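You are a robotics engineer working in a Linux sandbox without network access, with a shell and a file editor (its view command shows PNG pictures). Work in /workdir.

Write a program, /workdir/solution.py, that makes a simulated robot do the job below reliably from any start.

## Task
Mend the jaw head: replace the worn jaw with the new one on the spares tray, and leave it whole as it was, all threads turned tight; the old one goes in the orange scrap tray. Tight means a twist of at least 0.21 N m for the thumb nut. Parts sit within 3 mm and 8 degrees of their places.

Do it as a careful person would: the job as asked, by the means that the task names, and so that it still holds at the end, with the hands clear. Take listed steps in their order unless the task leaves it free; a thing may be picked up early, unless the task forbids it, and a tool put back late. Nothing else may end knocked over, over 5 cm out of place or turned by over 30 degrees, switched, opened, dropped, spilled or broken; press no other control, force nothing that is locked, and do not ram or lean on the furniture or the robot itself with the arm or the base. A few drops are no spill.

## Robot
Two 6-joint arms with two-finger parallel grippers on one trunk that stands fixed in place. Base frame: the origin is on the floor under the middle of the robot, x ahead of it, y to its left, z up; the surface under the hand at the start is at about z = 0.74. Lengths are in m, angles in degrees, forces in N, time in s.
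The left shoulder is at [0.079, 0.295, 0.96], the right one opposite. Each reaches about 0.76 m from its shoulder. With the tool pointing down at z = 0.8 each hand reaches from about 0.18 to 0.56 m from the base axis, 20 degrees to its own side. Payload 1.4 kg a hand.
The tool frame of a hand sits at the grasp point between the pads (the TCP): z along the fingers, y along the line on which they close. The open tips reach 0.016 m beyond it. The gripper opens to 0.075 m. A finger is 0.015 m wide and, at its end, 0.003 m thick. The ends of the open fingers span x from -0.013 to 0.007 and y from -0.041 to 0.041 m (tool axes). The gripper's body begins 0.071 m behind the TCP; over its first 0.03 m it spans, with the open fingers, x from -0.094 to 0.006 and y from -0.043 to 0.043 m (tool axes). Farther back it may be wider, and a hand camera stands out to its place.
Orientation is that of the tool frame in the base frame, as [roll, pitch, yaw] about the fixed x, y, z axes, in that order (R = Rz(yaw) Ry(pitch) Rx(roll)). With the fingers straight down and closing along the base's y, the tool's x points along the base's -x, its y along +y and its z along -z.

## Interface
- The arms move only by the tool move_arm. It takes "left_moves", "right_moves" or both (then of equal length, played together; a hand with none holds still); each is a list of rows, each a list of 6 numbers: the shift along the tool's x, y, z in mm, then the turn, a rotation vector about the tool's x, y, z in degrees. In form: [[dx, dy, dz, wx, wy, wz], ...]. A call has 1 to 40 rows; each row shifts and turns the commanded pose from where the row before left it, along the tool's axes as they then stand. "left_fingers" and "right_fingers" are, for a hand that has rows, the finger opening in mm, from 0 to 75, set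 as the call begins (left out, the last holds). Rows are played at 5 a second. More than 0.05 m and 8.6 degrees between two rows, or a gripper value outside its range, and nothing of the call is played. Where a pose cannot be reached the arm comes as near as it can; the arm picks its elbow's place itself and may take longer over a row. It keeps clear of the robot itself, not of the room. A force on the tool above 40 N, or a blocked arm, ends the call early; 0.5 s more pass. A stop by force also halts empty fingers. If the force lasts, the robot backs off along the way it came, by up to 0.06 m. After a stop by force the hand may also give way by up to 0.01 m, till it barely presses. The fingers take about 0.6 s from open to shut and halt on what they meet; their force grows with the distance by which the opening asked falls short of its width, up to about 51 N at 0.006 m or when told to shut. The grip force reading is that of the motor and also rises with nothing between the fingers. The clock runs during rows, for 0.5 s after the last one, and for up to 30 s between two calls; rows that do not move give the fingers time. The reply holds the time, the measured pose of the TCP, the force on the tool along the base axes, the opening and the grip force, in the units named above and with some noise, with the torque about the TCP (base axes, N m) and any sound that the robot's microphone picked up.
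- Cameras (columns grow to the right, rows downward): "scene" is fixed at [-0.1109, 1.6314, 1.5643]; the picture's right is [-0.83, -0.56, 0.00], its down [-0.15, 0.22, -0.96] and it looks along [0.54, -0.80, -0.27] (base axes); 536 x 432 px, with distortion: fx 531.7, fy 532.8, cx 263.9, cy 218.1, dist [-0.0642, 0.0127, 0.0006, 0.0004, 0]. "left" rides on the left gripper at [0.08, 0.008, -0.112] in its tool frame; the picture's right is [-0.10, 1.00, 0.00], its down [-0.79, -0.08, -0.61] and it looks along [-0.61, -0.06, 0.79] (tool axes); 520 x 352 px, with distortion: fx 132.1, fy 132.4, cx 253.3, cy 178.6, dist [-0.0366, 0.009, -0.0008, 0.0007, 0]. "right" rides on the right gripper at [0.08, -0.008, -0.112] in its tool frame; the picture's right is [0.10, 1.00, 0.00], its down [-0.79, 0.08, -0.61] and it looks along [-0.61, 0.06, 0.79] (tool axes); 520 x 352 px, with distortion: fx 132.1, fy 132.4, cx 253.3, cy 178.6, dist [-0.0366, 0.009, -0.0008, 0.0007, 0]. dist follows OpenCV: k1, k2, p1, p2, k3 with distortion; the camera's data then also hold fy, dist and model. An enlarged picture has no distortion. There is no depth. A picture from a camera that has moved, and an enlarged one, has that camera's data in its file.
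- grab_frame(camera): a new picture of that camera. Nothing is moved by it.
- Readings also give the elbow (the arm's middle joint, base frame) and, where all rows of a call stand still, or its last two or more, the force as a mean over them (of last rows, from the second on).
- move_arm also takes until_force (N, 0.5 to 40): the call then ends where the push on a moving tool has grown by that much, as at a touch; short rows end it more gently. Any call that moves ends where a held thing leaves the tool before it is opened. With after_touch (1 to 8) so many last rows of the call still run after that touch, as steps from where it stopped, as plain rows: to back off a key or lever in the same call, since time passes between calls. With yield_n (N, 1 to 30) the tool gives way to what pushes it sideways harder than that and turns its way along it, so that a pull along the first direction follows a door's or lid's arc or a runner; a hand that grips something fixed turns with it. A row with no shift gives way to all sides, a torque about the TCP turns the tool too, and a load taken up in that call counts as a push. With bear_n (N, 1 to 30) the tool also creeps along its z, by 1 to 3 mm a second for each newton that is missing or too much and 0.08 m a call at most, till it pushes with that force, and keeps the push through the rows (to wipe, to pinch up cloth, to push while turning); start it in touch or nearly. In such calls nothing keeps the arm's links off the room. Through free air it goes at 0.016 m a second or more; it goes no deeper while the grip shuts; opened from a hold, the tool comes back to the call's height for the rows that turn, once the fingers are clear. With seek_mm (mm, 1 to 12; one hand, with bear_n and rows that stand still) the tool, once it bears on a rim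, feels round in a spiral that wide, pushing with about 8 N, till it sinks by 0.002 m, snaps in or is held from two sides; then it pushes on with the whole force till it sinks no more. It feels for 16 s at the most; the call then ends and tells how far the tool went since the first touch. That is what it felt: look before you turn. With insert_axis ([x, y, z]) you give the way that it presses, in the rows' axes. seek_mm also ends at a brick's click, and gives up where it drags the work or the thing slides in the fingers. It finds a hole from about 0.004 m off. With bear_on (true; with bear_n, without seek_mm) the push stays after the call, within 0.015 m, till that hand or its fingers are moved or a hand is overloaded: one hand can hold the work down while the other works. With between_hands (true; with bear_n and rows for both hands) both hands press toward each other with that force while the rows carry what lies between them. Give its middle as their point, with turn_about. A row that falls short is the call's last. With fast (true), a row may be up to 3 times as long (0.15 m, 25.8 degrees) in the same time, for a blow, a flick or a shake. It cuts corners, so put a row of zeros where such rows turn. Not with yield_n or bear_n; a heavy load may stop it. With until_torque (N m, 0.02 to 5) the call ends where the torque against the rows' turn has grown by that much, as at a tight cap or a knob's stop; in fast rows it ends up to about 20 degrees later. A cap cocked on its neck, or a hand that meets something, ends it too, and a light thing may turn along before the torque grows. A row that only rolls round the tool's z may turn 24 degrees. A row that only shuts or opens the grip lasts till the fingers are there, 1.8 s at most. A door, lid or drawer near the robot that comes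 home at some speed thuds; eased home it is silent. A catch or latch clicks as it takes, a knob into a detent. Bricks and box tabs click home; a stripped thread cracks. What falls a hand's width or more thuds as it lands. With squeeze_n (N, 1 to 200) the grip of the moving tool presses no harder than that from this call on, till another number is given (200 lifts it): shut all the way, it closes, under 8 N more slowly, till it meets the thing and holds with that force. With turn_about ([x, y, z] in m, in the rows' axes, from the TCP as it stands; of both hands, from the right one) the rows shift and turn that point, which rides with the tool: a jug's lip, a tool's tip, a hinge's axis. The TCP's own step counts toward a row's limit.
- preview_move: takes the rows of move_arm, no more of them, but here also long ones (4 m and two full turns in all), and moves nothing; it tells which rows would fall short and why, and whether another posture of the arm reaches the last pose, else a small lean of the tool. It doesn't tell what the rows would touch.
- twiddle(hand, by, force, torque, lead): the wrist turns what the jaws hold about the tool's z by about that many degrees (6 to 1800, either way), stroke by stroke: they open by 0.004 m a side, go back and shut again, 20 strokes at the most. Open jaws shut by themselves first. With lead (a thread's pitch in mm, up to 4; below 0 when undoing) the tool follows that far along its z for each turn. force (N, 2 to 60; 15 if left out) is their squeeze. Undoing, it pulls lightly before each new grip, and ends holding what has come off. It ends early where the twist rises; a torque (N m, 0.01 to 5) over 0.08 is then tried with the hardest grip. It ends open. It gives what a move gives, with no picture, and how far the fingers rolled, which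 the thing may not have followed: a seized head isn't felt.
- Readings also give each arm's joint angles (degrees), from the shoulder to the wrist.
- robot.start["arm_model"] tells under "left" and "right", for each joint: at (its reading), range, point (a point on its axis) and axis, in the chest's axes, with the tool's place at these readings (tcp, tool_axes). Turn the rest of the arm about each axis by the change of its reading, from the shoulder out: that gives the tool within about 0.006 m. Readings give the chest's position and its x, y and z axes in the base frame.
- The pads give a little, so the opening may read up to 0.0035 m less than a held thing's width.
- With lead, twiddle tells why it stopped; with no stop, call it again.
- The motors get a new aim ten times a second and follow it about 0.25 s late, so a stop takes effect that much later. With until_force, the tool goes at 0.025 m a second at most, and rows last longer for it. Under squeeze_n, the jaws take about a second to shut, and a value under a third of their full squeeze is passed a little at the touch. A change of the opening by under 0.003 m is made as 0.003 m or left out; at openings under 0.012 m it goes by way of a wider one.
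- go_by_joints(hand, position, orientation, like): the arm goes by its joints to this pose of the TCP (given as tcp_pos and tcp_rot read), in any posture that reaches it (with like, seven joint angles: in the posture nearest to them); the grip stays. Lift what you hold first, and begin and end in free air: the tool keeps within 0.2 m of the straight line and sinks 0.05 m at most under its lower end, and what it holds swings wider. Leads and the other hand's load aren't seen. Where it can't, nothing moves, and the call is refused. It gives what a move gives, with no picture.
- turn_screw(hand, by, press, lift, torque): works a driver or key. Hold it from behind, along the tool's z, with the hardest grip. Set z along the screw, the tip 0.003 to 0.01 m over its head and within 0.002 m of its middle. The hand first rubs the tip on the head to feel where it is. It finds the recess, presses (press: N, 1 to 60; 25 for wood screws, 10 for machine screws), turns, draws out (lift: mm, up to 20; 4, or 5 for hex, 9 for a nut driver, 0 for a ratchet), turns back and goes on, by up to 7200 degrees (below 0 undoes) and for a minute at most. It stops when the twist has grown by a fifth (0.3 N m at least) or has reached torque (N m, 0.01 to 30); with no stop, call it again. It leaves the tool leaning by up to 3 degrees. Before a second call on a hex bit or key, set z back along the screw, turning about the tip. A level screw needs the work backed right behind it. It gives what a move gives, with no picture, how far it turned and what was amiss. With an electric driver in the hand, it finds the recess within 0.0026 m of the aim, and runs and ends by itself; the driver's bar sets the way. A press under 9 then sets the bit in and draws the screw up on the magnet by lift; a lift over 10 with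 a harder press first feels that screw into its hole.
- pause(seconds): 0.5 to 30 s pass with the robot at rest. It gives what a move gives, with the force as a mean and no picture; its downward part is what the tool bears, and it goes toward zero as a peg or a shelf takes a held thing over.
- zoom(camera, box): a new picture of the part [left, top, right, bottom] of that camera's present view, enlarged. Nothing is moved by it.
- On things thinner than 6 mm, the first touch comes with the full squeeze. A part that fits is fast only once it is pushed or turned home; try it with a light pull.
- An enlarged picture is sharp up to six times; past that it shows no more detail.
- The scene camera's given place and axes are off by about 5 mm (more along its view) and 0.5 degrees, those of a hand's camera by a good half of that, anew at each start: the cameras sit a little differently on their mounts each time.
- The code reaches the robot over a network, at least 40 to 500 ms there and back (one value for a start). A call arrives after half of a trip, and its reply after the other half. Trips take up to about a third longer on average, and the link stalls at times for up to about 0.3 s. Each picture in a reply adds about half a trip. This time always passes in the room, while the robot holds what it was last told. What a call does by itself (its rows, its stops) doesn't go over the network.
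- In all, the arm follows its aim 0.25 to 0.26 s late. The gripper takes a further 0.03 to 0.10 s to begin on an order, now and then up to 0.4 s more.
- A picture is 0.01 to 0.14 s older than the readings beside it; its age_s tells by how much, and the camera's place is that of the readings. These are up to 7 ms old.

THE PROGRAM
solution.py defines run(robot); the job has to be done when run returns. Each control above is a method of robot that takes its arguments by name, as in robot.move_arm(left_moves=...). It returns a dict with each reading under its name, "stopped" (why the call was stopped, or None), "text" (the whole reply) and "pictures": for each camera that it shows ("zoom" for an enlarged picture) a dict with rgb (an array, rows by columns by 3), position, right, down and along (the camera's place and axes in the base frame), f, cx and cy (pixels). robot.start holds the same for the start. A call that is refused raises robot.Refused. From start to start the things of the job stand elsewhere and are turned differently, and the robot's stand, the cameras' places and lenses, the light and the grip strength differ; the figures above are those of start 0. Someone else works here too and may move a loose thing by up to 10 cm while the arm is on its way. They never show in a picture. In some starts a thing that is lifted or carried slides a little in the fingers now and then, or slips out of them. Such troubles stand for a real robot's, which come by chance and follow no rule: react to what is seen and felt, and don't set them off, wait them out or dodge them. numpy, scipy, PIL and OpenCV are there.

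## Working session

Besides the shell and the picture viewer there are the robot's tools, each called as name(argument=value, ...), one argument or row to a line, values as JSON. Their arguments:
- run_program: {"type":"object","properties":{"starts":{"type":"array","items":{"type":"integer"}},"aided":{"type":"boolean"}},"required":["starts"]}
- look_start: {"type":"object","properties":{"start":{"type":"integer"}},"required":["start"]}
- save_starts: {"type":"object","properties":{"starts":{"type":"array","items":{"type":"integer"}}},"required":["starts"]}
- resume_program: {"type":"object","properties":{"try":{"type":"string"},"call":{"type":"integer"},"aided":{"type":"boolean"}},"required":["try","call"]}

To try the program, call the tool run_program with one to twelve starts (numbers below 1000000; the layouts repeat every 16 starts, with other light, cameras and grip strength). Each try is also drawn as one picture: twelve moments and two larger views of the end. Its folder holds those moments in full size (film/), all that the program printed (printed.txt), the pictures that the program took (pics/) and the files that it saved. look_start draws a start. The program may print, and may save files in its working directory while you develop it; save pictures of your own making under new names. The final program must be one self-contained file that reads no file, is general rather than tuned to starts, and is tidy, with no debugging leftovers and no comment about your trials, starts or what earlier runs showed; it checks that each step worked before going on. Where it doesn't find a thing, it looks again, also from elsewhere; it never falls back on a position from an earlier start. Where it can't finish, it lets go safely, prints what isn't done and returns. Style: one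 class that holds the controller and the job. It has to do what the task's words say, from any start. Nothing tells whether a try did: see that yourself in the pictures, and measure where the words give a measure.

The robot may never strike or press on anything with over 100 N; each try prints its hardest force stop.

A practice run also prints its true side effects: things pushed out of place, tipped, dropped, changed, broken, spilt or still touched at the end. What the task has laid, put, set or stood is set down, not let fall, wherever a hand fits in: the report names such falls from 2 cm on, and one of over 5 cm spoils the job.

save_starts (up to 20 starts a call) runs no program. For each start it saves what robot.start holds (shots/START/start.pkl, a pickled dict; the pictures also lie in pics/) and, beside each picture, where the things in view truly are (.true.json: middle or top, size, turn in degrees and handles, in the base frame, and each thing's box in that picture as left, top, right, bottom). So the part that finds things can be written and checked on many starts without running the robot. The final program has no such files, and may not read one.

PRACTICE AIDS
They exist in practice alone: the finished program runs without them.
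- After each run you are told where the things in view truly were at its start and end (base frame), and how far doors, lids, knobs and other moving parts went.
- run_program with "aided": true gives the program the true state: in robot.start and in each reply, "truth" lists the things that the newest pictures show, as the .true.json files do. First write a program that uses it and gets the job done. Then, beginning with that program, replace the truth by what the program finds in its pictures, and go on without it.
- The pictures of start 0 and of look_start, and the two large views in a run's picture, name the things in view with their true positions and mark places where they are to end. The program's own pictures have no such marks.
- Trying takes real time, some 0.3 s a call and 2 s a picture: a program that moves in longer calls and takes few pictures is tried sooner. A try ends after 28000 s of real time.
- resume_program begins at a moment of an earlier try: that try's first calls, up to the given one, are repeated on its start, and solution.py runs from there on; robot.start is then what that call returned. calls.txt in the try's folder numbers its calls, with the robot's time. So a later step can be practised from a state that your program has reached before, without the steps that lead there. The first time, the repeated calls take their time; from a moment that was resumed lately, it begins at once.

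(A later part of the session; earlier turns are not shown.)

```bash
cd /workdir; sed -n 1,480p dev/job.py
```

```text
from parts import *

SIDES = ('left', 'right')
STIFFNESS = np.array([80.0, 80, 80, 10, 10, 10])
WIGGLE = np.array([0.8, 0.7, -0.9, 1.5, 1.5, 1.5])
STROKES = ((10, 85), (15, 72), (20, 60), (25, 55), (28, 48), (32, 40))
TILTS = (20, 12, 28, 4, 36, 43)
MAP_HALF, MAP_CELL = 450, 5
TRAVEL_HEIGHT = 135
NUT_OPENING = 42
TIGHT, TWIST_AIMED = 0.21, 0.34


class JawHeadJob:
    """Mends the jaw head. Poses are 4 x 4 matrices in mm, in the head's own frame unless they say otherwise."""

    def __init__(self, robot):
        self.robot = robot
        self.reading = robot.start
        self.head = frame([0, 0, 740])
        self.arms = [self.make_arm(side) for side in SIDES]
        self.worker = self.active = self.worn = None
        self.sightings = []
        self.bare = np.zeros((2 * MAP_HALF // MAP_CELL + 1,) * 2, bool)
        self.parts = []
        self.jaws = [self.add_part(f'jaw {k + 1}', 'jaw', jaw_seat(angle)) for k, angle in enumerate(POCKETS)]
        self.ring = self.add_part('cam ring', 'ring', frame([0, 0, 56]))
        self.bridge = self.add_part('funnel bridge', 'bridge', frame([0, 0, 65]))
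        self.nuts = [self.add_part(f'thumb nut {k + 1}', 'nut', frame([0, y, 73])) for k, y in enumerate(STUDS)]
        self.new = self.add_part('new jaw', 'jaw')
        self.spares = self.make_tray('spares tray', 'green', 135, 117, 16)
        self.scrap = self.make_tray('scrap tray', 'orange', 146, 116, 30)

    def add_part(self, name, kind, seat=None):
        part = SimpleNamespace(name=name, kind=kind, seat=seat, pose=seat, seated=seat is not None, lost=seat is None,
                               box=box_of(KINDS[kind]['shape']), **KINDS[kind])
        self.parts.append(part)
        return part

    def make_tray(self, name, colour, length, width, height):
        box = np.array([[-length / 2, -width / 2, 0], [length / 2, width / 2, height]])
        return SimpleNamespace(name=name, colour=colour, box=box, pose=None, whole=False, area=2500.0)

    def make_arm(self, side):
        model, used = self.robot.start['arm_model'][side], [0, 1, 3, 4, 5, 6]
        chest = frame(np.array(self.reading['chest position']) * 1000, R=np.array(self.reading['chest axes']).T)
        axes = np.array(model['axis'])[used] @ chest[:3, :3].T
        tcp = chest @ frame(np.array(model['tcp']) * 1000, R=np.array(model['tool_axes']).T)
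        arm = SimpleNamespace(side=side, rest=np.array(model['at'])[used], limits=np.array(model['range'])[used],
                              points=apply(chest, np.array(model['point'])[used] * 1000),
                              axes=axes / np.linalg.norm(axes, axis=1)[:, None],
                              tcp=frame(tcp[:3, 3], R=Rotation.from_matrix(tcp[:3, :3]).as_matrix()),
                              offsets=np.zeros(6), fix=np.zeros(6), sag=np.zeros(6), held=None, grip=None, load=0.0,
                              finger_shots=[], measured=False)
        arm.command = self.read_pose(arm)
        arm.q = self.read_joints(arm)
        arm.lens = dict(self.robot.start['pictures'][side])
        arm.mount = arm.given_mount = inv(camera_pose(arm.lens)) @ arm.command
        return arm

    # ------------------------------------------------------------ readings

    def read_pose(self, arm):
        R = Rotation.from_euler('xyz', self.reading[arm.side + '_tcp_rot'], degrees=True).as_matrix()
        return frame(np.array(self.reading[arm.side + '_tcp_pos']) * 1000, R=R)

    def read_joints(self, arm):
        return inverse(arm, self.read_pose(arm), np.array(self.reading[arm.side + '_joint angles'])[[0, 1, 3, 4, 5, 6]])[0]

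    def gap(self, arm):
        return self.reading[arm.side + '_finger_gap'] * 1000

    def torque(self, arm):
        """The torque on the tool about the vertical (N m); a nut that resists tightening makes it positive."""
        return self.reading[arm.side + '_ft_torque'][2]

    def modelled(self, arm, q):
        return inv(self.head) @ forward(arm, q + arm.offsets)[0]

    def tool(self, arm):
        """Where the tool truly is, as far as the readings and the last look tell."""
        return nudged(self.modelled(arm, self.read_joints(arm)), arm.fix)

    def droop(self, arm, q):
        """How far the soft joints give under the weight in the hand (degrees)."""
        if not arm.load:
            return np.zeros(6)
        T, J = forward(arm, q)
        force = np.array([0, 0, -arm.load])
        moment = np.cross(T[:3, :3] @ apply(arm.grip, arm.held.middle), force)
        return np.degrees((np.degrees(J[:3].T @ force) + J[3:].T @ moment) / 1000 / STIFFNESS)

    def aim(self, arm):
        """Where the tool should come to rest with its present command."""
        return nudged(self.modelled(arm, arm.q + self.droop(arm, arm.q)), arm.fix + arm.sag)

    def lag(self, arm):
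        return difference(self.tool(arm), self.aim(arm))

    def camera(self, arm):
        return self.tool(arm) @ inv(arm.mount)

    def azimuth(self, arm, point):
        d = np.asarray(point)[:3] - apply(inv(self.head), arm.points[0])
        return np.degrees(np.arctan2(d[1], d[0]))

    def span(self, arm, point):
        return np.linalg.norm((np.asarray(point)[:3] - apply(inv(self.head), arm.points[0]))[:2])

    def place_of(self, part):
        return next((self.tool(arm) @ arm.grip for arm in self.arms if arm.held is part), part.pose)

    # ------------------------------------------------------------ moving

    def solve(self, arm, T, near=None):
        """Motor angles that bring the tool to T, and the room left to the joints' limits."""
        if near is None:
            swing = wrap(self.azimuth(arm, T[:3, 3]) + heading(self.head))
            roll = wrap(bearing(T) + heading(self.head) - swing)
            near = np.array([swing * arm.axes[0, 2], 25, 70, 60, 90, roll * np.sign(arm.axes[5, 2])])
        q, room = inverse(arm, self.head @ nudged(T, -arm.fix - arm.sag), near + arm.offsets)
        return q - arm.offsets - self.droop(arm, q), room

    def play(self, arm, path, fingers=None, **options):
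        """Sends the arm through a list of motor angles."""
        if fingers is not None:
            options[arm.side + '_fingers'] = float(fingers)
        for start in range(0, len(path), 40):
            rows, pose = [], arm.command
            for q in path[start:start + 40]:
                step = forward(arm, q)[0]
                rows.append([float(v) for v in twist(inv(pose) @ step)])
                pose = step
            self.reading = self.robot.move_arm(**{arm.side + '_moves': rows}, **options)
            stopped = self.reading['stopped'] or 'out of reach' in self.reading['text']
            arm.command, arm.q = (self.read_pose(arm), self.read_joints(arm)) if stopped else (pose, q)
            self.noted(arm)
            if arm.held is not None and self.gap(arm) < arm.held.width - 5:
                part = self.let_go(arm)
                part.lost = True
                raise RuntimeError(f'the {part.name} slipped out of the fingers')
            if stopped:
                raise RuntimeError(f'the {arm.side} arm was stopped on its way')

    def line(self, arm, poses, speed=30.0, spin=7.5):
        """Motor angles along straight lines through the poses; the wrist turns the way that stays within its range."""
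        path, q, A = [], arm.q, self.aim(arm)
        for B in poses:
            out = [self.azimuth(arm, T[:3, 3]) for T in (A, B)]
            swing = wrap(bearing(B) - out[1]) - wrap(bearing(A) - out[0]) + wrap(out[1] - out[0])
            rest = difference(frame(yaw=-swing) @ B, A)[3:]
            shift = B[:3, 3] - A[:3, 3]
            n = int(np.ceil(max(np.linalg.norm(shift) / speed, np.hypot(swing, np.linalg.norm(rest)) / spin, 1e-3)))
            for s in np.arange(1, n + 1) / n:
                R = frame(yaw=s * swing) @ turn(s * rest) @ A
                q, room = self.solve(arm, frame(A[:3, 3] + s * shift, R=R[:3, :3]), q)
                if room < -4:
                    raise RuntimeError(f'the {arm.side} arm does not reach far enough')
                path.append(q)
            A = B
        return path

    def move(self, arm, *poses, settle=False, speed=30.0, fingers=None, **options):
        """A settled move ends with a dying wiggle, which leaves every joint in the middle of its friction and play."""
        path = self.line(arm, poses, speed)
        path.append(path[-1])
        if settle:
            path += [path[-1] + WIGGLE * size * (-1) ** k for k, size in enumerate(np.linspace(1.5, 0.2, 16))] + [path[-1]] * 2
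        self.play(arm, path, fingers, **options)
        if settle:
            lag = self.lag(arm)
            arm.sag = arm.sag + lag * (1.0 if np.linalg.norm(lag[:3]) > 2.0 else 0.4)

    def set_fingers(self, arm, opening, rows=4, **options):
        self.play(arm, [arm.q] * rows, opening, **options)

    def in_base(self, arm, x, y, z, yaw, tilt):
        """A pose given in the base frame, with y and yaw counted toward the arm's own side."""
        out = 1 if arm.side == 'left' else -1
        return inv(self.head) @ pointing([x, out * y, z], out * yaw, tilt)

    def call_up(self, arm):
        """Makes this arm the one at work: the other makes way, and an arm that has not worked yet is measured."""
        if self.active is not arm:
            if self.active is not None:
                self.park(self.active)
            self.active = arm
        if not arm.measured:
            self.study_head(arm)

    def travel(self, arm, goal, **options):
        """Up to a safe height, across and down."""
        start = self.aim(arm)
        ends = [raised(T, max(0, TRAVEL_HEIGHT - T[2, 3])) for T in (start, goal)]
        near = np.linalg.norm((goal - start)[:2, 3]) < 15 and abs(wrap(bearing(goal) - bearing(start))) < 10
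        self.move(arm, *([] if near else ends), goal, **options)

    def park(self, arm):
        self.travel(arm, self.in_base(arm, 290, 400, 960, 10, 20))

    # ------------------------------------------------------------ looking

    def snap(self, arm, points, least=44.0):
        """An enlarged picture that takes in the points."""
        P = apply(inv(self.camera(arm)), points)
        uv = pixels(arm.lens, P[P[:, 2] > 15] if (P[:, 2] > 15).any() else np.array([[0, 0, 1.0]]))
        size = np.array(arm.lens['rgb'].shape[1::-1], float)
        low, high = np.clip(uv.min(0), 0, size), np.clip(uv.max(0), 0, size)
        half = size / size[0] * np.clip(((high - low + 6) / 2 * size[0] / size).max(), least, size[0] / 2)
        middle = np.clip((low + high) / 2, half, size - half)
        box = [int(round(v)) for v in (*(middle - half), *(middle + half))]
        return self.robot.zoom(camera=arm.side, box=box)['pictures']['zoom']

    def wide(self, arm):
        return self.robot.grab_frame(camera=arm.side)['pictures'][arm.side]

    def blockers(self, arm, part=None):
        """The solids, in the camera's frame, that may hide the part, or else the head."""
        view = inv(self.camera(arm))
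        solids = moved_solids(gripper_solids(self.gap(arm)), arm.mount)
        if part is not None:
            solids += moved_solids(BASE['solids'], view)
        for other in self.parts:
            if other is not part and not other.lost and (part is not None or not other.seated):
                solids += moved_solids(other.shape['solids'], view @ self.place_of(other))
        return solids

    def head_shape(self):
        return merge((BASE, np.eye(4)), *[(p.shape, p.pose) for p in self.parts if p.seated and not p.lost])

    def fits(self, pic, view, s, guesses, blockers, radius, step, keep=4, **options):
        """The fits that start from the search's likeliest poses, the best first: pose (world), share, count."""
        reach = float(np.clip(1.2 * step * pic['f'] / max(40, (view @ guesses[0])[2, 3]), 3, 12))
        found = [refine([(pic, s)], view @ T, blockers, reach, **options) for T in search(pic, view, s, guesses, radius, step, blockers, keep)]
        found = sorted(found, key=lambda f: -f[1] * f[2] / (f[2] + 15))
        return [(inv(view) @ T, share, count) for T, share, count in found] or [(guesses[0], 0.0, 0)]

    def look_at_head(self, arm, doubt=0.0, note=False):
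        """Measures where the tool truly is from a picture of the head, and gives that picture."""
        s = self.head_shape()
        pic = self.snap(arm, prism_corners(rect(-62, 78, -100, 100), 0, 90))
        view, blockers = inv(self.camera(arm)), self.blockers(arm)
        T, share, count = refine([(pic, s)], view, blockers, 7)
        if share < 0.75 or doubt:
            guesses = [frame([0, 0, z], yaw) for z in (-9, 0, 9) for yaw in (-4, 0, 4)]
            found, *quality = self.fits(pic, view, s, guesses, blockers, max(doubt, 16), 4)[0]
            if quality[0] > share:
                T, (share, count) = view @ found, quality
        self.log('head', arm.side, round(share, 2), count, twist(inv(view) @ T))
        self.show('head', pic, T, s, blockers)
        if share < 0.66 or count < 100:
            return None
        q = self.read_joints(arm)
        if note:
            self.sightings.append((arm, q, inv(T)))
            self.calibrate()
        arm.fix = difference(inv(T) @ arm.mount, self.modelled(arm, q))
        return pic

    def look_at_fingers(self, arm):
        """Measures how the camera sits on the hand."""
        gap = self.gap(arm)
        pic = self.snap(arm, apply(self.tool(arm), [[6, y * (gap / 2 + 14), z] for y in (-1, 1) for z in (26, -42)]))
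        arm.finger_shots.append((pic, finger_shape(gap)))
        starts = [arm.mount] + [arm.given_mount @ frame(d) for d in ([3, 0, -4], [-3, 0, 4], [3, 0, 2], [-3, 0, -2], [0, 3, 0], [0, -3, 0])]
        fits = [refine(arm.finger_shots, T, reach=12, give=(3, 3, 4, .3, .3, .3), anchor=arm.given_mount) for T in starts]
        arm.mount, share, _ = max(fits, key=lambda f: f[1])
        self.log('fingers', arm.side, round(share, 2), twist(inv(arm.given_mount) @ arm.mount))
        return share

    def close_up(self, arm, part, pose, margin):
        corners = apply(pose, part.shape['edges'][:, :3])
        return self.snap(arm, np.vstack([corners + d for d in margin * np.vstack([np.eye(3), -np.eye(3)])]))

    def measure(self, arm, part, give=None):
        """Fits the part's pose in a close picture; tells whether it was found about where it was expected."""
        held = arm.held is part
        view, blockers, guess = inv(self.camera(arm)), self.blockers(arm, part), self.place_of(part)
        give = np.array(give or ((5, 5, 5, 5, 5, 5) if held else (8, 8, 5, 1, 1, 8)), float)
        if part.kind == 'nut':
            give[5] = 0.01
        pic = self.close_up(arm, part, guess, 6)
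        T, share, count = refine([(pic, part.shape)], view @ guess, blockers, 10, give)
        if share < 0.8:
            swings = (0,) if part.kind == 'nut' else (-8, 0, 8)
            guesses = [raised(guess, z) @ frame(yaw=a) for z in (-8, -4, 0, 4, 8) for a in swings]
            found, *quality = self.fits(pic, view, part.shape, guesses, blockers, min(14, 2 * give[0]), 2, give=give)[0]
            if quality[0] > share + 0.03:
                T, (share, count) = view @ found, quality
        self.log('measure', part.name, round(share, 2), count, twist(inv(view @ guess) @ T), 'at', twist(inv(view) @ T))
        self.show(part.name, pic, T, part.shape, blockers)
        if share < 0.6 or count < 20:
            return False
        part.pose = inv(view) @ T
        if held:
            arm.grip = inv(arm.mount) @ T
        return True

    def calibrate(self):
        """Fits the head's place and the joints' offsets to all sightings of the head."""
        def misfit(x):
            head = frame(x[:3], x[3])
            rows = [x[4:] / 2.0, [(x[2] - 740) / 5.0]]
            for arm, q, camera in self.sightings:
                offsets = x[4 + 6 * SIDES.index(arm.side):][:6]
                rows.append(difference(head @ camera @ arm.mount, forward(arm, q + offsets)[0]) / [1, 1, 1, .2, .2, .2])
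            return np.concatenate(rows)

        x = least_squares(misfit, np.r_[self.head[:3, 3], heading(self.head), self.arms[0].offsets, self.arms[1].offsets], method='lm').x
        self.head = frame(x[:3], x[3])
        for k, arm in enumerate(self.arms):
            arm.offsets, arm.fix = x[4 + 6 * k:10 + 6 * k], np.zeros(6)
        self.log('calib', x, np.abs(misfit(x)[13:]).max())

    # ------------------------------------------------------------ getting to know the bench

    def find_head(self):
        """Looks over the table for the red base plate and checks each red patch against the head's shape."""
        s = self.head_shape()
        for y, yaw in ((230, -10), (330, 15), (160, -35)):
            for arm in self.arms:
                self.move(arm, self.in_base(arm, 330, y, 990, yaw, 22))
            patches_seen = []
            for arm in self.arms:
                for pose, _, area in patches(self.wide(arm), self.camera(arm), 'red', [450, 0], 520, [20], 5, 45):
                    if 3000 < area < 40000 and self.span(arm, pose[:3, 3]) < 620:
                        patches_seen.append((self.span(arm, pose[:3, 3]), arm, pose[:3, 3]))
            for _, arm, p in sorted(patches_seen, key=lambda f: f[0])[:3]:
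                pic = self.snap(arm, prism_corners(rect(-135, 135, -135, 135), 0, 60) + [p[0], p[1], 0])
                view, blockers = inv(self.camera(arm)), self.blockers(arm)
                rough = self.fits(pic, view, s, [frame([p[0], p[1], 0], a) for a in range(0, 360, 6)], blockers, 54, 6)[0]
                guesses = [frame([*rough[0][:2, 3], z], heading(rough[0]) + a) for z in (-20, -10, 0, 10, 20) for a in (-3, 0, 3)]
                found, share, count = max(rough, self.fits(pic, view, s, guesses, blockers, 28, 4)[0], key=lambda f: f[1])
                self.log('find', arm.side, p, share, count, twist(found))
                self.show('find', pic, view @ found, s, blockers)
                if share > 0.66 and count > 150:
                    self.sightings.append((arm, self.read_joints(arm), inv(view @ found)))
                    self.head = self.head @ frame([*found[:2, 3], 0], heading(found))
                    self.calibrate()
                    return
        raise RuntimeError('the jaw head was not found')

    def study_head(self, arm):
        """Looks at the head from several sides, which gives the errors of this arm and of its camera."""
        reach, out = self.span(arm, np.zeros(3)), self.azimuth(arm, np.zeros(3))
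        if reach < 530:
            stands = [(-40, 0, 190, 0, 20), (0, 10, 160, 50, 20), (0, -10, 160, -50, 20), (-90, 0, 150, 0, 15)]
        else:
            stands = [(430 - reach, 0, 220, 0, 20), (470 - reach, -50, 170, 20, 28), (440 - reach, 60, 170, -25, 22)]
        seen, share, arm.finger_shots = 0, 0.0, []
        for k, (x, y, z, yaw, tilt) in enumerate(stands):
            self.travel(arm, frame(yaw=out) @ pointing([x, y, z], yaw, tilt), settle=True, fingers=(60, 30, 45, 75)[k])
            share = self.look_at_fingers(arm)
            if self.look_at_head(arm, doubt=0 if seen else 40, note=True) is not None:
                seen += 1
                self.scan(arm)
        if seen < 2 or share < 0.5:
            raise RuntimeError(f'the {arm.side} hand could not be measured against the head')
        self.sightings = [s for s in self.sightings if s[0] is not arm] + [s for s in self.sightings if s[0] is arm][-seen:]
        self.calibrate()
        arm.measured = True

    def scan(self, arm):
        """Notes where the table is bare, and where the trays stand, by their colours."""
        pic, camera = self.wide(arm), self.camera(arm)
        mask, seen, grid = plan_view(pic, camera, plain(pic), (0, 0), MAP_HALF, MAP_CELL, 0)
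        mask = (mask > 0.9) & seen & (np.linalg.norm(grid - camera[:3, 3], axis=-1) < 2.2 * camera[2, 3])
        mask[mask] = ~hidden(grid[mask], camera[:3, 3], moved_solids(gripper_solids(self.gap(arm)), self.tool(arm)))
        labels = cv2.connectedComponents(mask.astype(np.uint8), connectivity=4)[1]
        beside_head = labels[mask & (box_distance(grid, np.eye(4), HEAD_BOX) < 60)]
        if len(beside_head):
            self.bare |= labels == np.bincount(beside_head).argmax()
        for tray in (self.spares, self.scrap):
            for pose, sides, area in patches(pic, camera, tray.colour, (0, 0), MAP_HALF + 120, [1, tray.box[1, 2] - 1], 3, 24):
                whole = np.abs(sides - 2 * tray.box[1, :2]).max() < 9 and area > 6000
                if min(self.span(a, pose[:3, 3]) for a in self.arms) < 750 and (whole or not tray.whole and tray.area < area < 20000):
                    tray.pose, tray.whole, tray.area = pose, whole, area
                    self.log('patch', tray.name, twist(pose), sides, whole)
        self.show('scan', pic, inv(camera), BASE, [])

    def survey(self):
        if self.worker is None:
            self.find_head()
            self.worker, self.active = sorted(self.arms, key=lambda arm: self.span(arm, np.zeros(3)))
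        self.call_up(self.worker)
        for tray in (self.spares, self.scrap):
            if not tray.whole:
                self.find_tray(tray)

    def nearest_arm(self, point):
        arm = min(self.arms, key=lambda arm: self.span(arm, point) - 100 * (arm is self.active))
        self.call_up(arm)
        return arm

    def find_tray(self, tray):
        """Looks for a tray where it was last seen, and else all over the table."""
        places = [] if tray.pose is None else [tray.pose[:3, 3]]
        tray.whole, tray.area = False, 2500.0
        for place in places + [apply(inv(self.head), [480, y, 740]) for y in (-150, -400, 150, 400)] + places:
            arm = self.nearest_arm(place)
            for stand in self.stands_over(arm, place)[:3 if tray.pose is not None else 1]:
                self.travel(arm, stand, fingers=75)
                self.scan(arm)
                if tray.whole:
                    return
        raise RuntimeError(f'the {tray.name} was not found')

    def find_new_jaw(self):
        self.find_tray(self.spares)
        self.new.pose = raised(self.spares.pose, TRAY_FLOOR)
        self.find(self.new)

    def stands_over(self, arm, middle):
        """Poses from which the camera has the table round this point in view."""
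        span, out = self.span(arm, middle), self.azimuth(arm, middle)
        ahead, tilt = np.clip(span - 40, 260, 470) - span, np.interp(span, [220, 500], [0, 24])
        poses = [frame([*middle[:2], 0], out) @ pointing([ahead + x, y, z], yaw, tilt)
                 for x, y, z, yaw in ((0, 0, 165, 0), (0, -40, 165, 30), (0, 40, 165, -30), (-50, 0, 230, 0))]
        return [T for T in poses if self.solve(arm, T)[1] > 3]

    def find(self, part, radius=125):
        """Searches for a loose thing round its last known place, from several sides if need be."""
        middle = part.pose[:3, 3]
        arm = self.nearest_arm(middle)
        others = [p.pose[:3, 3] for p in self.parts if p.kind == part.kind and p is not part and not p.lost]
        yaws = heading(part.pose) + np.arange(0, part.period, 15 if part.kind == 'jaw' else 6)
        guesses = [frame([*(middle + d)[:2], 0], a) for d in lattice(radius, 50) for a in yaws]
        for stand in self.stands_over(arm, middle):
            self.travel(arm, stand, settle=True, fingers=75)
            view, blockers = inv(self.camera(arm)), self.blockers(arm, part)
            pic = self.snap(arm, np.vstack([apply(T, prism_corners(ngon(0, 0, 36, 4), 0, 40)) for T in guesses[::len(yaws)]]
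                                           + [apply(part.pose, part.shape['edges'][:, :3]) * [1, 1, 0]]))
            rough = self.fits(pic, view, part.shape, guesses, blockers, 36, 3, keep=8, give=(8, 8, 5, 1, 1, 8))
            self.show('search ' + part.name, pic, view @ rough[0][0], part.shape, blockers)
            self.log('rough', [(round(f[1], 2), f[2], twist(f[0]).round()[[0, 1, 2, 5]]) for f in rough[:4]])
            for pose, _, _ in [f for f in rough if all(np.linalg.norm(f[0][:3, 3] - p) > 15 for p in others)][:2]:
                pic = self.close_up(arm, part, pose, 12)
                turned = [frame([*pose[:2, 3], z], heading(pose) + a + b) for z in (-5, 0, 5, 10)
                          for a in range(0, part.period, 180 if part.kind == 'jaw' else 360) for b in (-7, 0, 7)]
                pose, share, count = self.fits(pic, view, part.shape, turned, blockers, 12, 2, keep=6, give=(8, 8, 5, 1, 1, 8))[0]
                self.log('found', part.name, share, count, twist(pose))
                self.show('found ' + part.name, pic, view @ pose, part.shape, blockers)
                if share > 0.7 and count > 30:
                    swing = heading(pose) - heading(part.pose)
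                    part.pose, part.lost, part.seated = pose @ frame(yaw=wrap(swing, part.period) - swing), False, False
                    return
        raise RuntimeError(f'the {part.name} was not found')

    def tell_worn_jaw(self):
        """The worn jaw is the one whose faces are much darker than those of the others."""
        arm, darkness = self.worker, []
        self.call_up(arm)
        top = np.array([[x, y, 36.2] for x in (-11, -8, -5, -2, 10, 13) for y in (-6, -3, 0, 3, 6)], float)
        for yaw in (0, 40, -40):
            self.travel(arm, frame(yaw=self.azimuth(arm, np.zeros(3))) @ pointing([20, 0, 135], yaw, 20), settle=True, fingers=75)
            pic = self.look_at_head(arm)
            if pic is None:
                continue
            light = []
            for jaw in self.jaws:
                P = apply(inv(self.camera(arm)) @ jaw.seat, top)
                P = P[~hidden(P, np.zeros(3), self.blockers(arm, jaw))]
                light.append(np.median(sample(tones(pic), pixels(pic, P)[None])[0, :, 0]) if len(P) > 8 else np.nan)
            darkness.append(np.nanmedian(light) - np.array(light))
            mean = np.nan_to_num(np.nanmean(darkness, axis=0))
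            self.log('darkness', darkness[-1])
            if len(darkness) > 1 and np.diff(np.sort(mean))[-1] > 0.12:
                self.worn = self.jaws[int(mean.argmax())]
                self.worn.name, self.new.seat = 'worn jaw', self.worn.seat
                return
        raise RuntimeError('the worn jaw could not be told from the others')

    # ------------------------------------------------------------ planning

    def boxes(self, without):
        things = [self.spares, self.scrap] + [p for p in self.parts if p is not without and not p.seated]
        return [(np.eye(4), HEAD_BOX)] + [(t.pose, t.box) for t in things if t.pose is not None]

    def room(self, arm, T, part):
        """Degrees left to the joints' limits at and above a tool pose.
```

```bash
cd /workdir; sed -n 481,950p dev/job.py
```

```text
        It is far below 0 where the hand would touch something, and small where the tool lies very flat."""
        eye = (T @ inv(arm.mount))[:3, 3]
        roll = wrap(bearing(T) - self.azimuth(arm, T[:3, 3]))
        clearance = min(eye[2], *[box_distance(eye, *box) for box in self.boxes(part)])
        by_trunk = apply(self.head, eye)[0] < 170 or apply(self.head, T[:3, 3])[0] < 240
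        if clearance < 28 or by_trunk or self.span(arm, T[:3, 3]) > 680 or abs(roll) > 125:
            return -90.0
        room = min(self.solve(arm, raised(T, -5))[1], 7 if T[2, 2] > -0.77 else 90)
        return room if room < 0 else min(room, self.solve(arm, raised(T, max(40, TRAVEL_HEIGHT - T[2, 3])))[1])

    def ways(self, part, arms):
        """The ways (arm, the tool's pose in the part's frame) of holding the part, the handiest first."""
        return [(arm, pointing(part.pad, yaw, tilt)) for tilt in TILTS for yaw in part.yaws for arm in arms]

    def free_spots(self, part, cost, yaws):
        """Poses on the bare table that keep clear of everything else, place by place in the order of their cost."""
        ticks = np.arange(-MAP_HALF, MAP_HALF + 1, MAP_CELL)
        grid = np.stack(np.broadcast_arrays(ticks[:, None], ticks[None, :], 0.0), -1)
        space = cv2.distanceTransform(np.pad(self.bare, 1).astype(np.uint8), cv2.DIST_L2, 5)[1:-1, 1:-1] * MAP_CELL + 12
        space = np.min([space, *[box_distance(grid, *box) for box in self.boxes(part)]], axis=0)
        usable = (space > 35) & (apply(self.head, grid)[..., 0] > 280)

        def clear(pose, margin):
            cells = np.rint((apply(pose, part.shape['edges'][::3, :3])[:, :2] + MAP_HALF) / MAP_CELL).astype(int)
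            return space[tuple(np.clip(cells, 0, len(ticks) - 1).T)].min() > margin

        choices = [(cost(p) + extra, margin, p) for p in grid[::3, ::3][usable[::3, ::3]] for margin, extra in ((42, 0), (28, 70))]
        for _, margin, p in sorted(choices, key=lambda c: c[0]):
            poses = [frame(p, yaw) for yaw in yaws if clear(frame(p, yaw), margin)]
            if poses:
                yield poses

    def plan(self, part, goals, ways):
        """The next carry that brings the part nearer to one of the goals: arm, grasp, pose, and whether that is a goal."""
        for least in (12, 8, 4):
            ends = []
            for arm, grasp in ways:
                goal = next((g for g in goals if self.room(arm, g @ grasp, part) > least), None)
                if goal is not None and self.room(arm, part.pose @ grasp, part) > least:
                    return arm, grasp, goal, True
                ends += [(arm, grasp)] * (goal is not None)
            starts = [(arm, grasp) for arm, grasp in self.ways(part, self.arms) if self.room(arm, part.pose @ grasp, part) > least]
            if not starts or not ends:
                continue
            (first, grasp), (second, regrasp) = starts[0], ends[0]
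            spots = self.free_spots(part, lambda p: max(abs(self.span(arm, p) - 340) for arm in (first, second)), range(0, 360, 15))
            for poses in islice(spots, 40):
                rooms = [min(self.room(first, T @ grasp, part), self.room(second, T @ regrasp, part)) for T in poses]
                if max(rooms) > least:
                    return first, grasp, poses[int(np.argmax(rooms))], False
        raise RuntimeError(f'there is no way to carry the {part.name}')

    def spot_aside(self, arm, part):
        """A free place for the held part, near the head and out of the other arm's way."""
        other = next(a for a in self.arms if a is not arm)
        yaws = heading(self.place_of(part)) + np.array([0, 30, -30, 60, -60, 90, -90])
        for poses in self.free_spots(part, lambda p: np.linalg.norm(p) + max(0, 600 - self.span(other, p)), yaws):
            for pose in poses:
                if self.room(arm, pose @ inv(arm.grip), part) > 16:
                    return pose
        raise RuntimeError(f'there is no room to lay the {part.name} down')

    # ------------------------------------------------------------ handling parts

    def close_on(self, arm, part, squeeze=200):
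        """Shuts the fingers; tells whether they hold the part as they should."""
        self.set_fingers(arm, 0, 6, squeeze_n=squeeze)
        if abs(self.gap(arm) - part.width + 0.4) > 2.0:
            self.state(arm, 'BAD GRIP')
            self.set_fingers(arm, part.width + 14)
            return False
        if part.kind == 'nut':
            part.pose = frame(part.pose[:3, 3], bearing(self.tool(arm)))
        arm.held, arm.grip = part, inv(self.tool(arm)) @ part.pose
        return True

    def let_go(self, arm):
        part, part.pose = arm.held, self.place_of(arm.held)
        arm.held, arm.load = None, 0.0
        return part

    def sight(self, arm, part):
        return self.look_at_head(arm) is not None if part.seated else self.measure(arm, part)

    def take(self, arm, part, grasp):
        """Picks the part up; grasp is the tool's pose in the part's frame."""
        self.call_up(arm)
        goal = part.pose @ grasp
        self.travel(arm, raised(goal, max(30, 72 - goal[2, 3])), settle=True, fingers=part.width + 18)
        for attempt in range(5):
            if not self.sight(arm, part):
                part.lost = not part.seated
                raise RuntimeError(f'the {part.name} is not where it was')
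            off = difference(self.tool(arm), part.pose @ grasp)
            if np.linalg.norm(off[:3]) < 1.0 + 0.5 * attempt and np.linalg.norm(off[3:]) < 2.0:
                break
            self.move(arm, part.pose @ grasp, settle=True, speed=12)
        self.state(arm, 'round')
        if not self.close_on(arm, part):
            raise RuntimeError(f'the fingers did not get hold of the {part.name}')
        start, rise = self.tool(arm), part.entry + 10 if part.seated else 15
        arm.load, part.seated = part.weight, False
        self.move(arm, start, raised(start, rise), speed=3)
        self.state(arm, 'lifted')

    def set_down(self, arm, pose):
        """Sets the held part down on whatever lies at the pose's height, and lifts the hand clear."""
        part = arm.held
        self.travel(arm, raised(pose, 20) @ inv(arm.grip), settle=True)
        self.measure(arm, part)
        goal = pose @ inv(arm.grip)
        self.move(arm, raised(goal, 8), raised(goal, -4), speed=4)
        arm.load = 0.0
        for depth in (8, 14, 20, 26):
            self.move(arm, raised(goal, -depth), speed=4)
            self.state(arm, 'down')
            if self.lag(arm)[2] > 5:
                break
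        else:
            raise RuntimeError(f'the {part.name} does not come to stand')
        self.release(arm)
        part.pose = frame(part.pose[:3, 3], heading(part.pose))
        if not self.measure(arm, part):
            part.lost = True
            raise RuntimeError(f'the {part.name} does not stand where it was set down')

    def release(self, arm):
        self.move(arm, raised(self.tool(arm), -1))
        part = self.let_go(arm)
        self.set_fingers(arm, part.width + 16)
        self.move(arm, raised(self.aim(arm), 32), speed=8, settle=True)

    def pick_for(self, part, goals, ways):
        """Takes the part for its next carry toward one of the goals; gives the arm, the pose and whether that is a goal."""
        if part.lost:
            self.find(part)
        if part.kind == 'nut':
            part.pose = frame(part.pose[:3, 3], self.azimuth(self.worker, part.pose[:3, 3]))
        arm, grasp, pose, last = self.plan(part, goals, ways)
        self.log('plan', part.name, arm.side, bearing(grasp), lean(grasp @ turn([180, 0, 0])), twist(pose), last)
        self.take(arm, part, grasp)
        return arm, pose, last

    def fetch(self, part, goals, ways):
        """Takes the part so that it can be carried to one of the goals, changing hands or grip on the table if need be."""
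        for _ in range(4):
            arm, pose, last = self.pick_for(part, goals, ways)
            if last:
                return arm, pose
            self.set_down(arm, pose)
        raise RuntimeError(f'the {part.name} could not be brought within reach')

    def line_up(self, arm, pose):
        """Holds the part at the pose, by looking at it and at the head in turn."""
        part = arm.held
        for attempt in range(5):
            self.move(arm, pose @ inv(arm.grip), settle=True, speed=8)
            fix = arm.fix
            if self.look_at_head(arm) is None or not self.measure(arm, part):
                continue
            if attempt:
                arm.sag = arm.sag - 0.5 * (arm.fix - fix)
            off = difference(part.pose, pose)
            self.log('line up', off)
            if np.linalg.norm(off[:2]) < 0.5 + 0.2 * attempt and abs(off[2]) < 2 and np.abs(off[3:]).max() < 0.6 + 0.2 * attempt:
                return

    def press_home(self, arm, pose, depth):
        """Lowers the held part toward the pose and on beyond it, shaking it a little."""
        goal = pose @ inv(arm.grip)
        path = self.line(arm, [raised(goal, -depth)], speed=1.0)
        self.play(arm, [q + WIGGLE * 0.6 * (-1) ** k for k, q in enumerate(path + [path[-1]] * 4)] + [path[-1]] * 2)

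    def hover(self, arm, pose):
        self.travel(arm, pose @ inv(arm.grip), settle=True)
        self.look_at_head(arm)
        self.measure(arm, arm.held)

    def sits(self, arm, part, give=None):
        """Whether a look shows the part in its seat."""
        if self.look_at_head(arm) is None or not self.measure(arm, part, give):
            return False
        off = difference(part.pose, part.seat)
        self.log('sits', off)
        return np.linalg.norm(off[:2]) < 2.2 and off[2] < 2.4 and np.linalg.norm(off[3:]) < 3.5

    def put_in(self, part):
        """Puts a loose part into its seat on the head."""
        arm, _ = self.fetch(part, [part.seat], self.ways(part, [self.worker]))
        self.hover(arm, raised(part.seat, part.entry + 16))
        for _ in range(6):
            self.line_up(arm, raised(part.seat, part.entry + 4))
            self.press_home(arm, part.seat, 10)
            self.state(arm, 'pressed')
            if self.sits(arm, part):
                break
        else:
            raise RuntimeError(f'the {part.name} does not go into its seat')
        arm.load = 0.0
        self.release(arm)
        if not self.sits(arm, part, (3, 3, 3, 3, 3, 3)):
            raise RuntimeError(f'the {part.name} does not stay in its seat')
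        part.seated, part.pose = True, part.seat

    def take_off(self, part):
        """Lifts a part off the head and lays it on the table."""
        if part.lost:
            self.find(part)
        if box_distance(part.pose[:3, 3], np.eye(4), HEAD_BOX) > 0:
            return
        if part.kind == 'nut' and part.seated:
            arm = self.unscrew(part)
        else:
            arm, _ = self.fetch(part, [part.pose], self.ways(part, [self.worker]))
        self.set_down(arm, self.spot_aside(arm, part))

    # ------------------------------------------------------------ the thumb nuts

    def stroke_plan(self, nut):
        """The middle yaw, the tilt and half the swing of the widest strokes that the arm has room for."""
        arm = self.worker
        out = self.azimuth(arm, nut.seat[:3, 3])

        def room(tilt, half):
            return min(self.solve(arm, nut.seat @ pointing([0, 0, z], out + a, tilt))[1] for a in (-half, 0, half) for z in (5, 55))

        return out, *next((s for s in STROKES if room(*s) > 13), max(STROKES, key=lambda s: room(*s)))

    def arc(self, nut, start, end, rise=0.0):
        """Tool poses round the nut on its stud; a full stroke goes between -1 and 1, anticlockwise upward."""
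        out, tilt, half = nut.strokes
        point = [*nut.seat[:2, 3], nut.pose[2, 3] + 11.5 + rise]
        return [pointing(point, out + half * s, tilt) for s in np.linspace(start, end, int(abs(end - start) * half / 7) + 1)]

    def reach_for(self, nut, at):
        arm = self.worker
        self.call_up(arm)
        nut.strokes = self.stroke_plan(nut)
        self.log('strokes', nut.strokes)
        self.travel(arm, *self.arc(nut, at, at, 28), settle=True, fingers=NUT_OPENING)
        self.look_at_head(arm)

    def grip_nut(self, nut, start, end, look, squeeze):
        """Swings the open fingers round the nut and shuts them on it; a look measures how high it stands."""
        arm = self.worker
        self.move(arm, *self.arc(nut, start, end), settle=look)
        for _ in range(4):
            lag = self.lag(arm)
            if not look and (abs(lag[2]) > 2.5 or np.linalg.norm(lag[:2]) > 3):
                self.state(arm, 'LAG')
                self.move(arm, *self.arc(nut, end, end), settle=True)
                look = True
            if look:
                nut.pose = frame([*nut.seat[:2, 3], nut.pose[2, 3]])
                self.look_at_head(arm)
                self.measure(arm, nut, (.3, .3, 4, .01, .01, .01))
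                self.move(arm, *self.arc(nut, end, end))
            if abs(self.lag(arm)[2]) < 3.5 and self.close_on(arm, nut, squeeze):
                return
            self.move(arm, *self.arc(nut, end, end), settle=True)
            look = True
        raise RuntimeError(f'the fingers do not get hold of the {nut.name}')

    def free_nut(self, nut, height):
        """Opens the fingers and leaves the nut on its thread at this height."""
        self.let_go(self.worker)
        nut.pose = frame([*nut.seat[:2, 3], max(height, nut.seat[2, 3])])
        self.set_fingers(self.worker, NUT_OPENING, 2)

    def comes_away(self, nut, at):
        """Pulls at the held nut; if the thread holds it, the pull is eased again."""
        arm = self.worker
        self.move(arm, *self.arc(nut, at, at, 32), speed=8)
        self.state(arm, 'pulled')
        if self.place_of(nut)[2, 3] > nut.pose[2, 3] + 13:
            return True
        self.move(arm, *self.arc(nut, at, at), speed=8)
        return False

    def unscrew(self, nut):
        """Turns the nut off its stud under a light pull, and ends holding it."""
        arm = self.worker
        self.reach_for(nut, -1)
        for stroke in range(60):
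            self.grip_nut(nut, 1 if stroke else -1, -1, stroke % 4 == 0, 200 if stroke < 2 else 40)
            height = nut.pose[2, 3]
            self.move(arm, *self.arc(nut, -1, 1, 15), speed=8)
            self.state(arm, 'turned')
            if self.place_of(nut)[2, 3] > height + 4 or height > nut.seat[2, 3] + 6:
                if self.comes_away(nut, 1):
                    arm.load, nut.seated = nut.weight, False
                    return arm
            else:
                self.move(arm, *self.arc(nut, 1, 1))
            self.free_nut(nut, height + PITCH * nut.strokes[2] / 180)
        raise RuntimeError(f'the {nut.name} does not come off')

    def start_thread(self, nut):
        """Sets the nut on its stud and turns it under a light push until the thread holds it."""
        out, tilt, half = nut.strokes = self.stroke_plan(nut)
        rest = frame([*nut.seat[:2, 3], nut.seat[2, 3] + 7.5], out + half)
        arm, _ = self.fetch(nut, [rest], [(self.worker, pointing(nut.pad, 0, tilt))])
        self.hover(arm, raised(rest, 20))
        for _ in range(6):
            self.line_up(arm, raised(rest, 8.5))
            self.press_home(arm, rest, 10)
            self.state(arm, 'pressed')
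            if self.look_at_head(arm) is None or not self.measure(arm, nut) or nut.pose[2, 3] > rest[2, 3] + 2.5:
                continue
            self.move(arm, *[raised(rest @ frame(yaw=-a), -8) @ inv(arm.grip) for a in np.linspace(0, 2 * half, int(half / 3.5) + 1)])
            self.state(arm, 'first turn')
            nut.pose = rest
            if not self.comes_away(nut, -1):
                nut.seated = True
                self.free_nut(nut, rest[2, 3])
                return
        raise RuntimeError(f'the {nut.name} does not catch the thread')

    def run_down(self, nut):
        """Turns the nut down its thread until it resists; gives the torque that is read while it runs free."""
        arm, free = self.worker, []
        for stroke in range(60):
            self.grip_nut(nut, -1, 1, stroke % 4 == 0, 30)
            height = nut.pose[2, 3]
            self.move(arm, *self.arc(nut, 1, -1), *self.arc(nut, -1, -1) * 2)
            self.state(arm, 'turned')
            torque = self.torque(arm)
            self.free_nut(nut, height - PITCH * nut.strokes[2] / 180)
            if len(free) > 2 and torque > np.median(free) + 0.12:
                return
            free.append(torque)
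        raise RuntimeError(f'the {nut.name} does not run down')

    def tighten(self, nut):
        """Turns the nut on in small steps with the hardest grip; gives the greatest twist beyond the wrist's own friction."""
        arm, half = self.worker, nut.strokes[2]
        steps = np.arange(0.6, -1, -3 / half)[:16]
        self.move(arm, *self.arc(nut, -1, 1))
        idle = []
        for s in steps[:5]:
            self.move(arm, *self.arc(nut, s, s) * 3)
            idle.append(self.torque(arm))
        self.grip_nut(nut, steps[4], steps[0], True, 200)
        height, twists = nut.pose[2, 3], []
        for s in steps[1:]:
            self.move(arm, *self.arc(nut, s, s) * 3)
            twists.append(self.torque(arm) - np.mean(idle))
            if len(twists) > 1 and np.mean(twists[-2:]) > TWIST_AIMED:
                break
        self.log('tighten', nut.name, 'height', height, 'idle', np.array(idle), 'twists', np.array(twists))
        self.free_nut(nut, height)
        self.move(arm, *self.arc(nut, s, s, 28), speed=8)
        return np.convolve(twists, [0.5, 0.5], 'valid').max()

    def screw_on(self, nut):
        if nut.seated:
            self.reach_for(nut, -1)
        else:
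            self.start_thread(nut)
        self.run_down(nut)
        self.make_tight(nut)

    def make_tight(self, nut):
        for _ in range(4):
            reached = self.tighten(nut)
            if reached > TIGHT + 0.06 and nut.pose[2, 3] < nut.seat[2, 3] + 2:
                return
        raise RuntimeError(f'the {nut.name} does not come tight')

    def check_tight(self, nut):
        self.reach_for(nut, -1)
        self.make_tight(nut)

    # ------------------------------------------------------------ the job

    def scrap_places(self):
        """Poses for a jaw on the scrap tray's floor, the middle first."""
        middle = self.scrap.pose[:3, 3]
        out = self.azimuth(min(self.arms, key=lambda arm: self.span(arm, middle)), middle)
        shifts = sorted(lattice(1.5, 1) * [32, 22, 0], key=np.linalg.norm)
        return [frame(apply(self.scrap.pose, d + [0, 0, TRAY_FLOOR]), out + a + b) for d in shifts for a in (0, 25, -25) for b in (0, 180)]

    def lift_out_worn(self):
        if self.worn.lost or box_distance(self.worn.pose[:3, 3], np.eye(4), HEAD_BOX) == 0:
            arm, pose, _ = self.pick_for(self.worn, self.scrap_places(), self.ways(self.worn, self.arms))
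            self.set_down(arm, pose)

    def in_scrap_tray(self):
        return not self.worn.lost and box_distance(raised(self.worn.pose, 8)[:3, 3], self.scrap.pose, self.scrap.box * [0.8, 0.8, 1]) == 0

    def scrap_worn(self):
        for _ in range(3):
            self.find_tray(self.scrap)
            if self.in_scrap_tray():
                return
            self.set_down(*self.fetch(self.worn, self.scrap_places(), self.ways(self.worn, self.arms)))
        raise RuntimeError('the worn jaw is not in the scrap tray')

    def regroup(self):
        """Brings the working hand into the clear, empty."""
        arm = self.active
        if arm is None:
            return
        if arm.held is not None and arm.held.seated:
            self.free_nut(arm.held, arm.held.pose[2, 3])
        start = self.tool(arm)
        self.move(arm, raised(start, max(0, TRAVEL_HEIGHT - start[2, 3])), speed=8, settle=True)
        if arm.held is not None:
            self.set_down(arm, self.spot_aside(arm, arm.held))

    def steps(self):
        return [('find the head and the trays', self.survey),
                ('find the new jaw', self.find_new_jaw),
                *[(f'take {nut.name} off', partial(self.take_off, nut)) for nut in self.nuts],
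                ('take the funnel bridge off', partial(self.take_off, self.bridge)),
                ('take the cam ring off', partial(self.take_off, self.ring)),
                ('tell which jaw is worn', self.tell_worn_jaw),
                ('take the worn jaw out', self.lift_out_worn),
                ('put the new jaw in', partial(self.put_in, self.new)),
                ('put the cam ring back', partial(self.put_in, self.ring)),
                ('put the funnel bridge back', partial(self.put_in, self.bridge)),
                *[(f'screw {nut.name} on', partial(self.screw_on, nut)) for nut in self.nuts],
                (f'check that {self.nuts[0].name} is still tight', partial(self.check_tight, self.nuts[0])),
                ('put the worn jaw in the scrap tray', self.scrap_worn),
                ('draw the hands clear', lambda: self.park(self.active))]

    def carry_out(self, step):
        """Tries a step several times, each time from a clear hand; gives the last trouble if it never worked."""
        trouble = None
        for _ in range(5):
            try:
                if trouble:
                    self.regroup()
                step()
                return None
            except (RuntimeError, self.robot.Refused) as error:
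                trouble = str(error)
                self.log('TROUBLE', trouble)
        return trouble

    def run(self, first=0):
        steps = self.steps()
        for k, (name, step) in list(enumerate(steps))[first:]:
            self.log('STEP', k, name)
            trouble = self.carry_out(step)
            if trouble:
                self.carry_out(self.regroup)
                print(f'Stopped: {trouble}. Not done: ' + '; '.join(name for name, _ in steps[k:]) + '.')
                return
            self.checkpoint(str(k + 1))
        print('The jaw head is mended.')

    def log(self, *a):
        pass

    def show(self, *a):
        pass

    def state(self, *a):
        pass

    def noted(self, *a):
        pass

    def checkpoint(self, *a):
        pass
```

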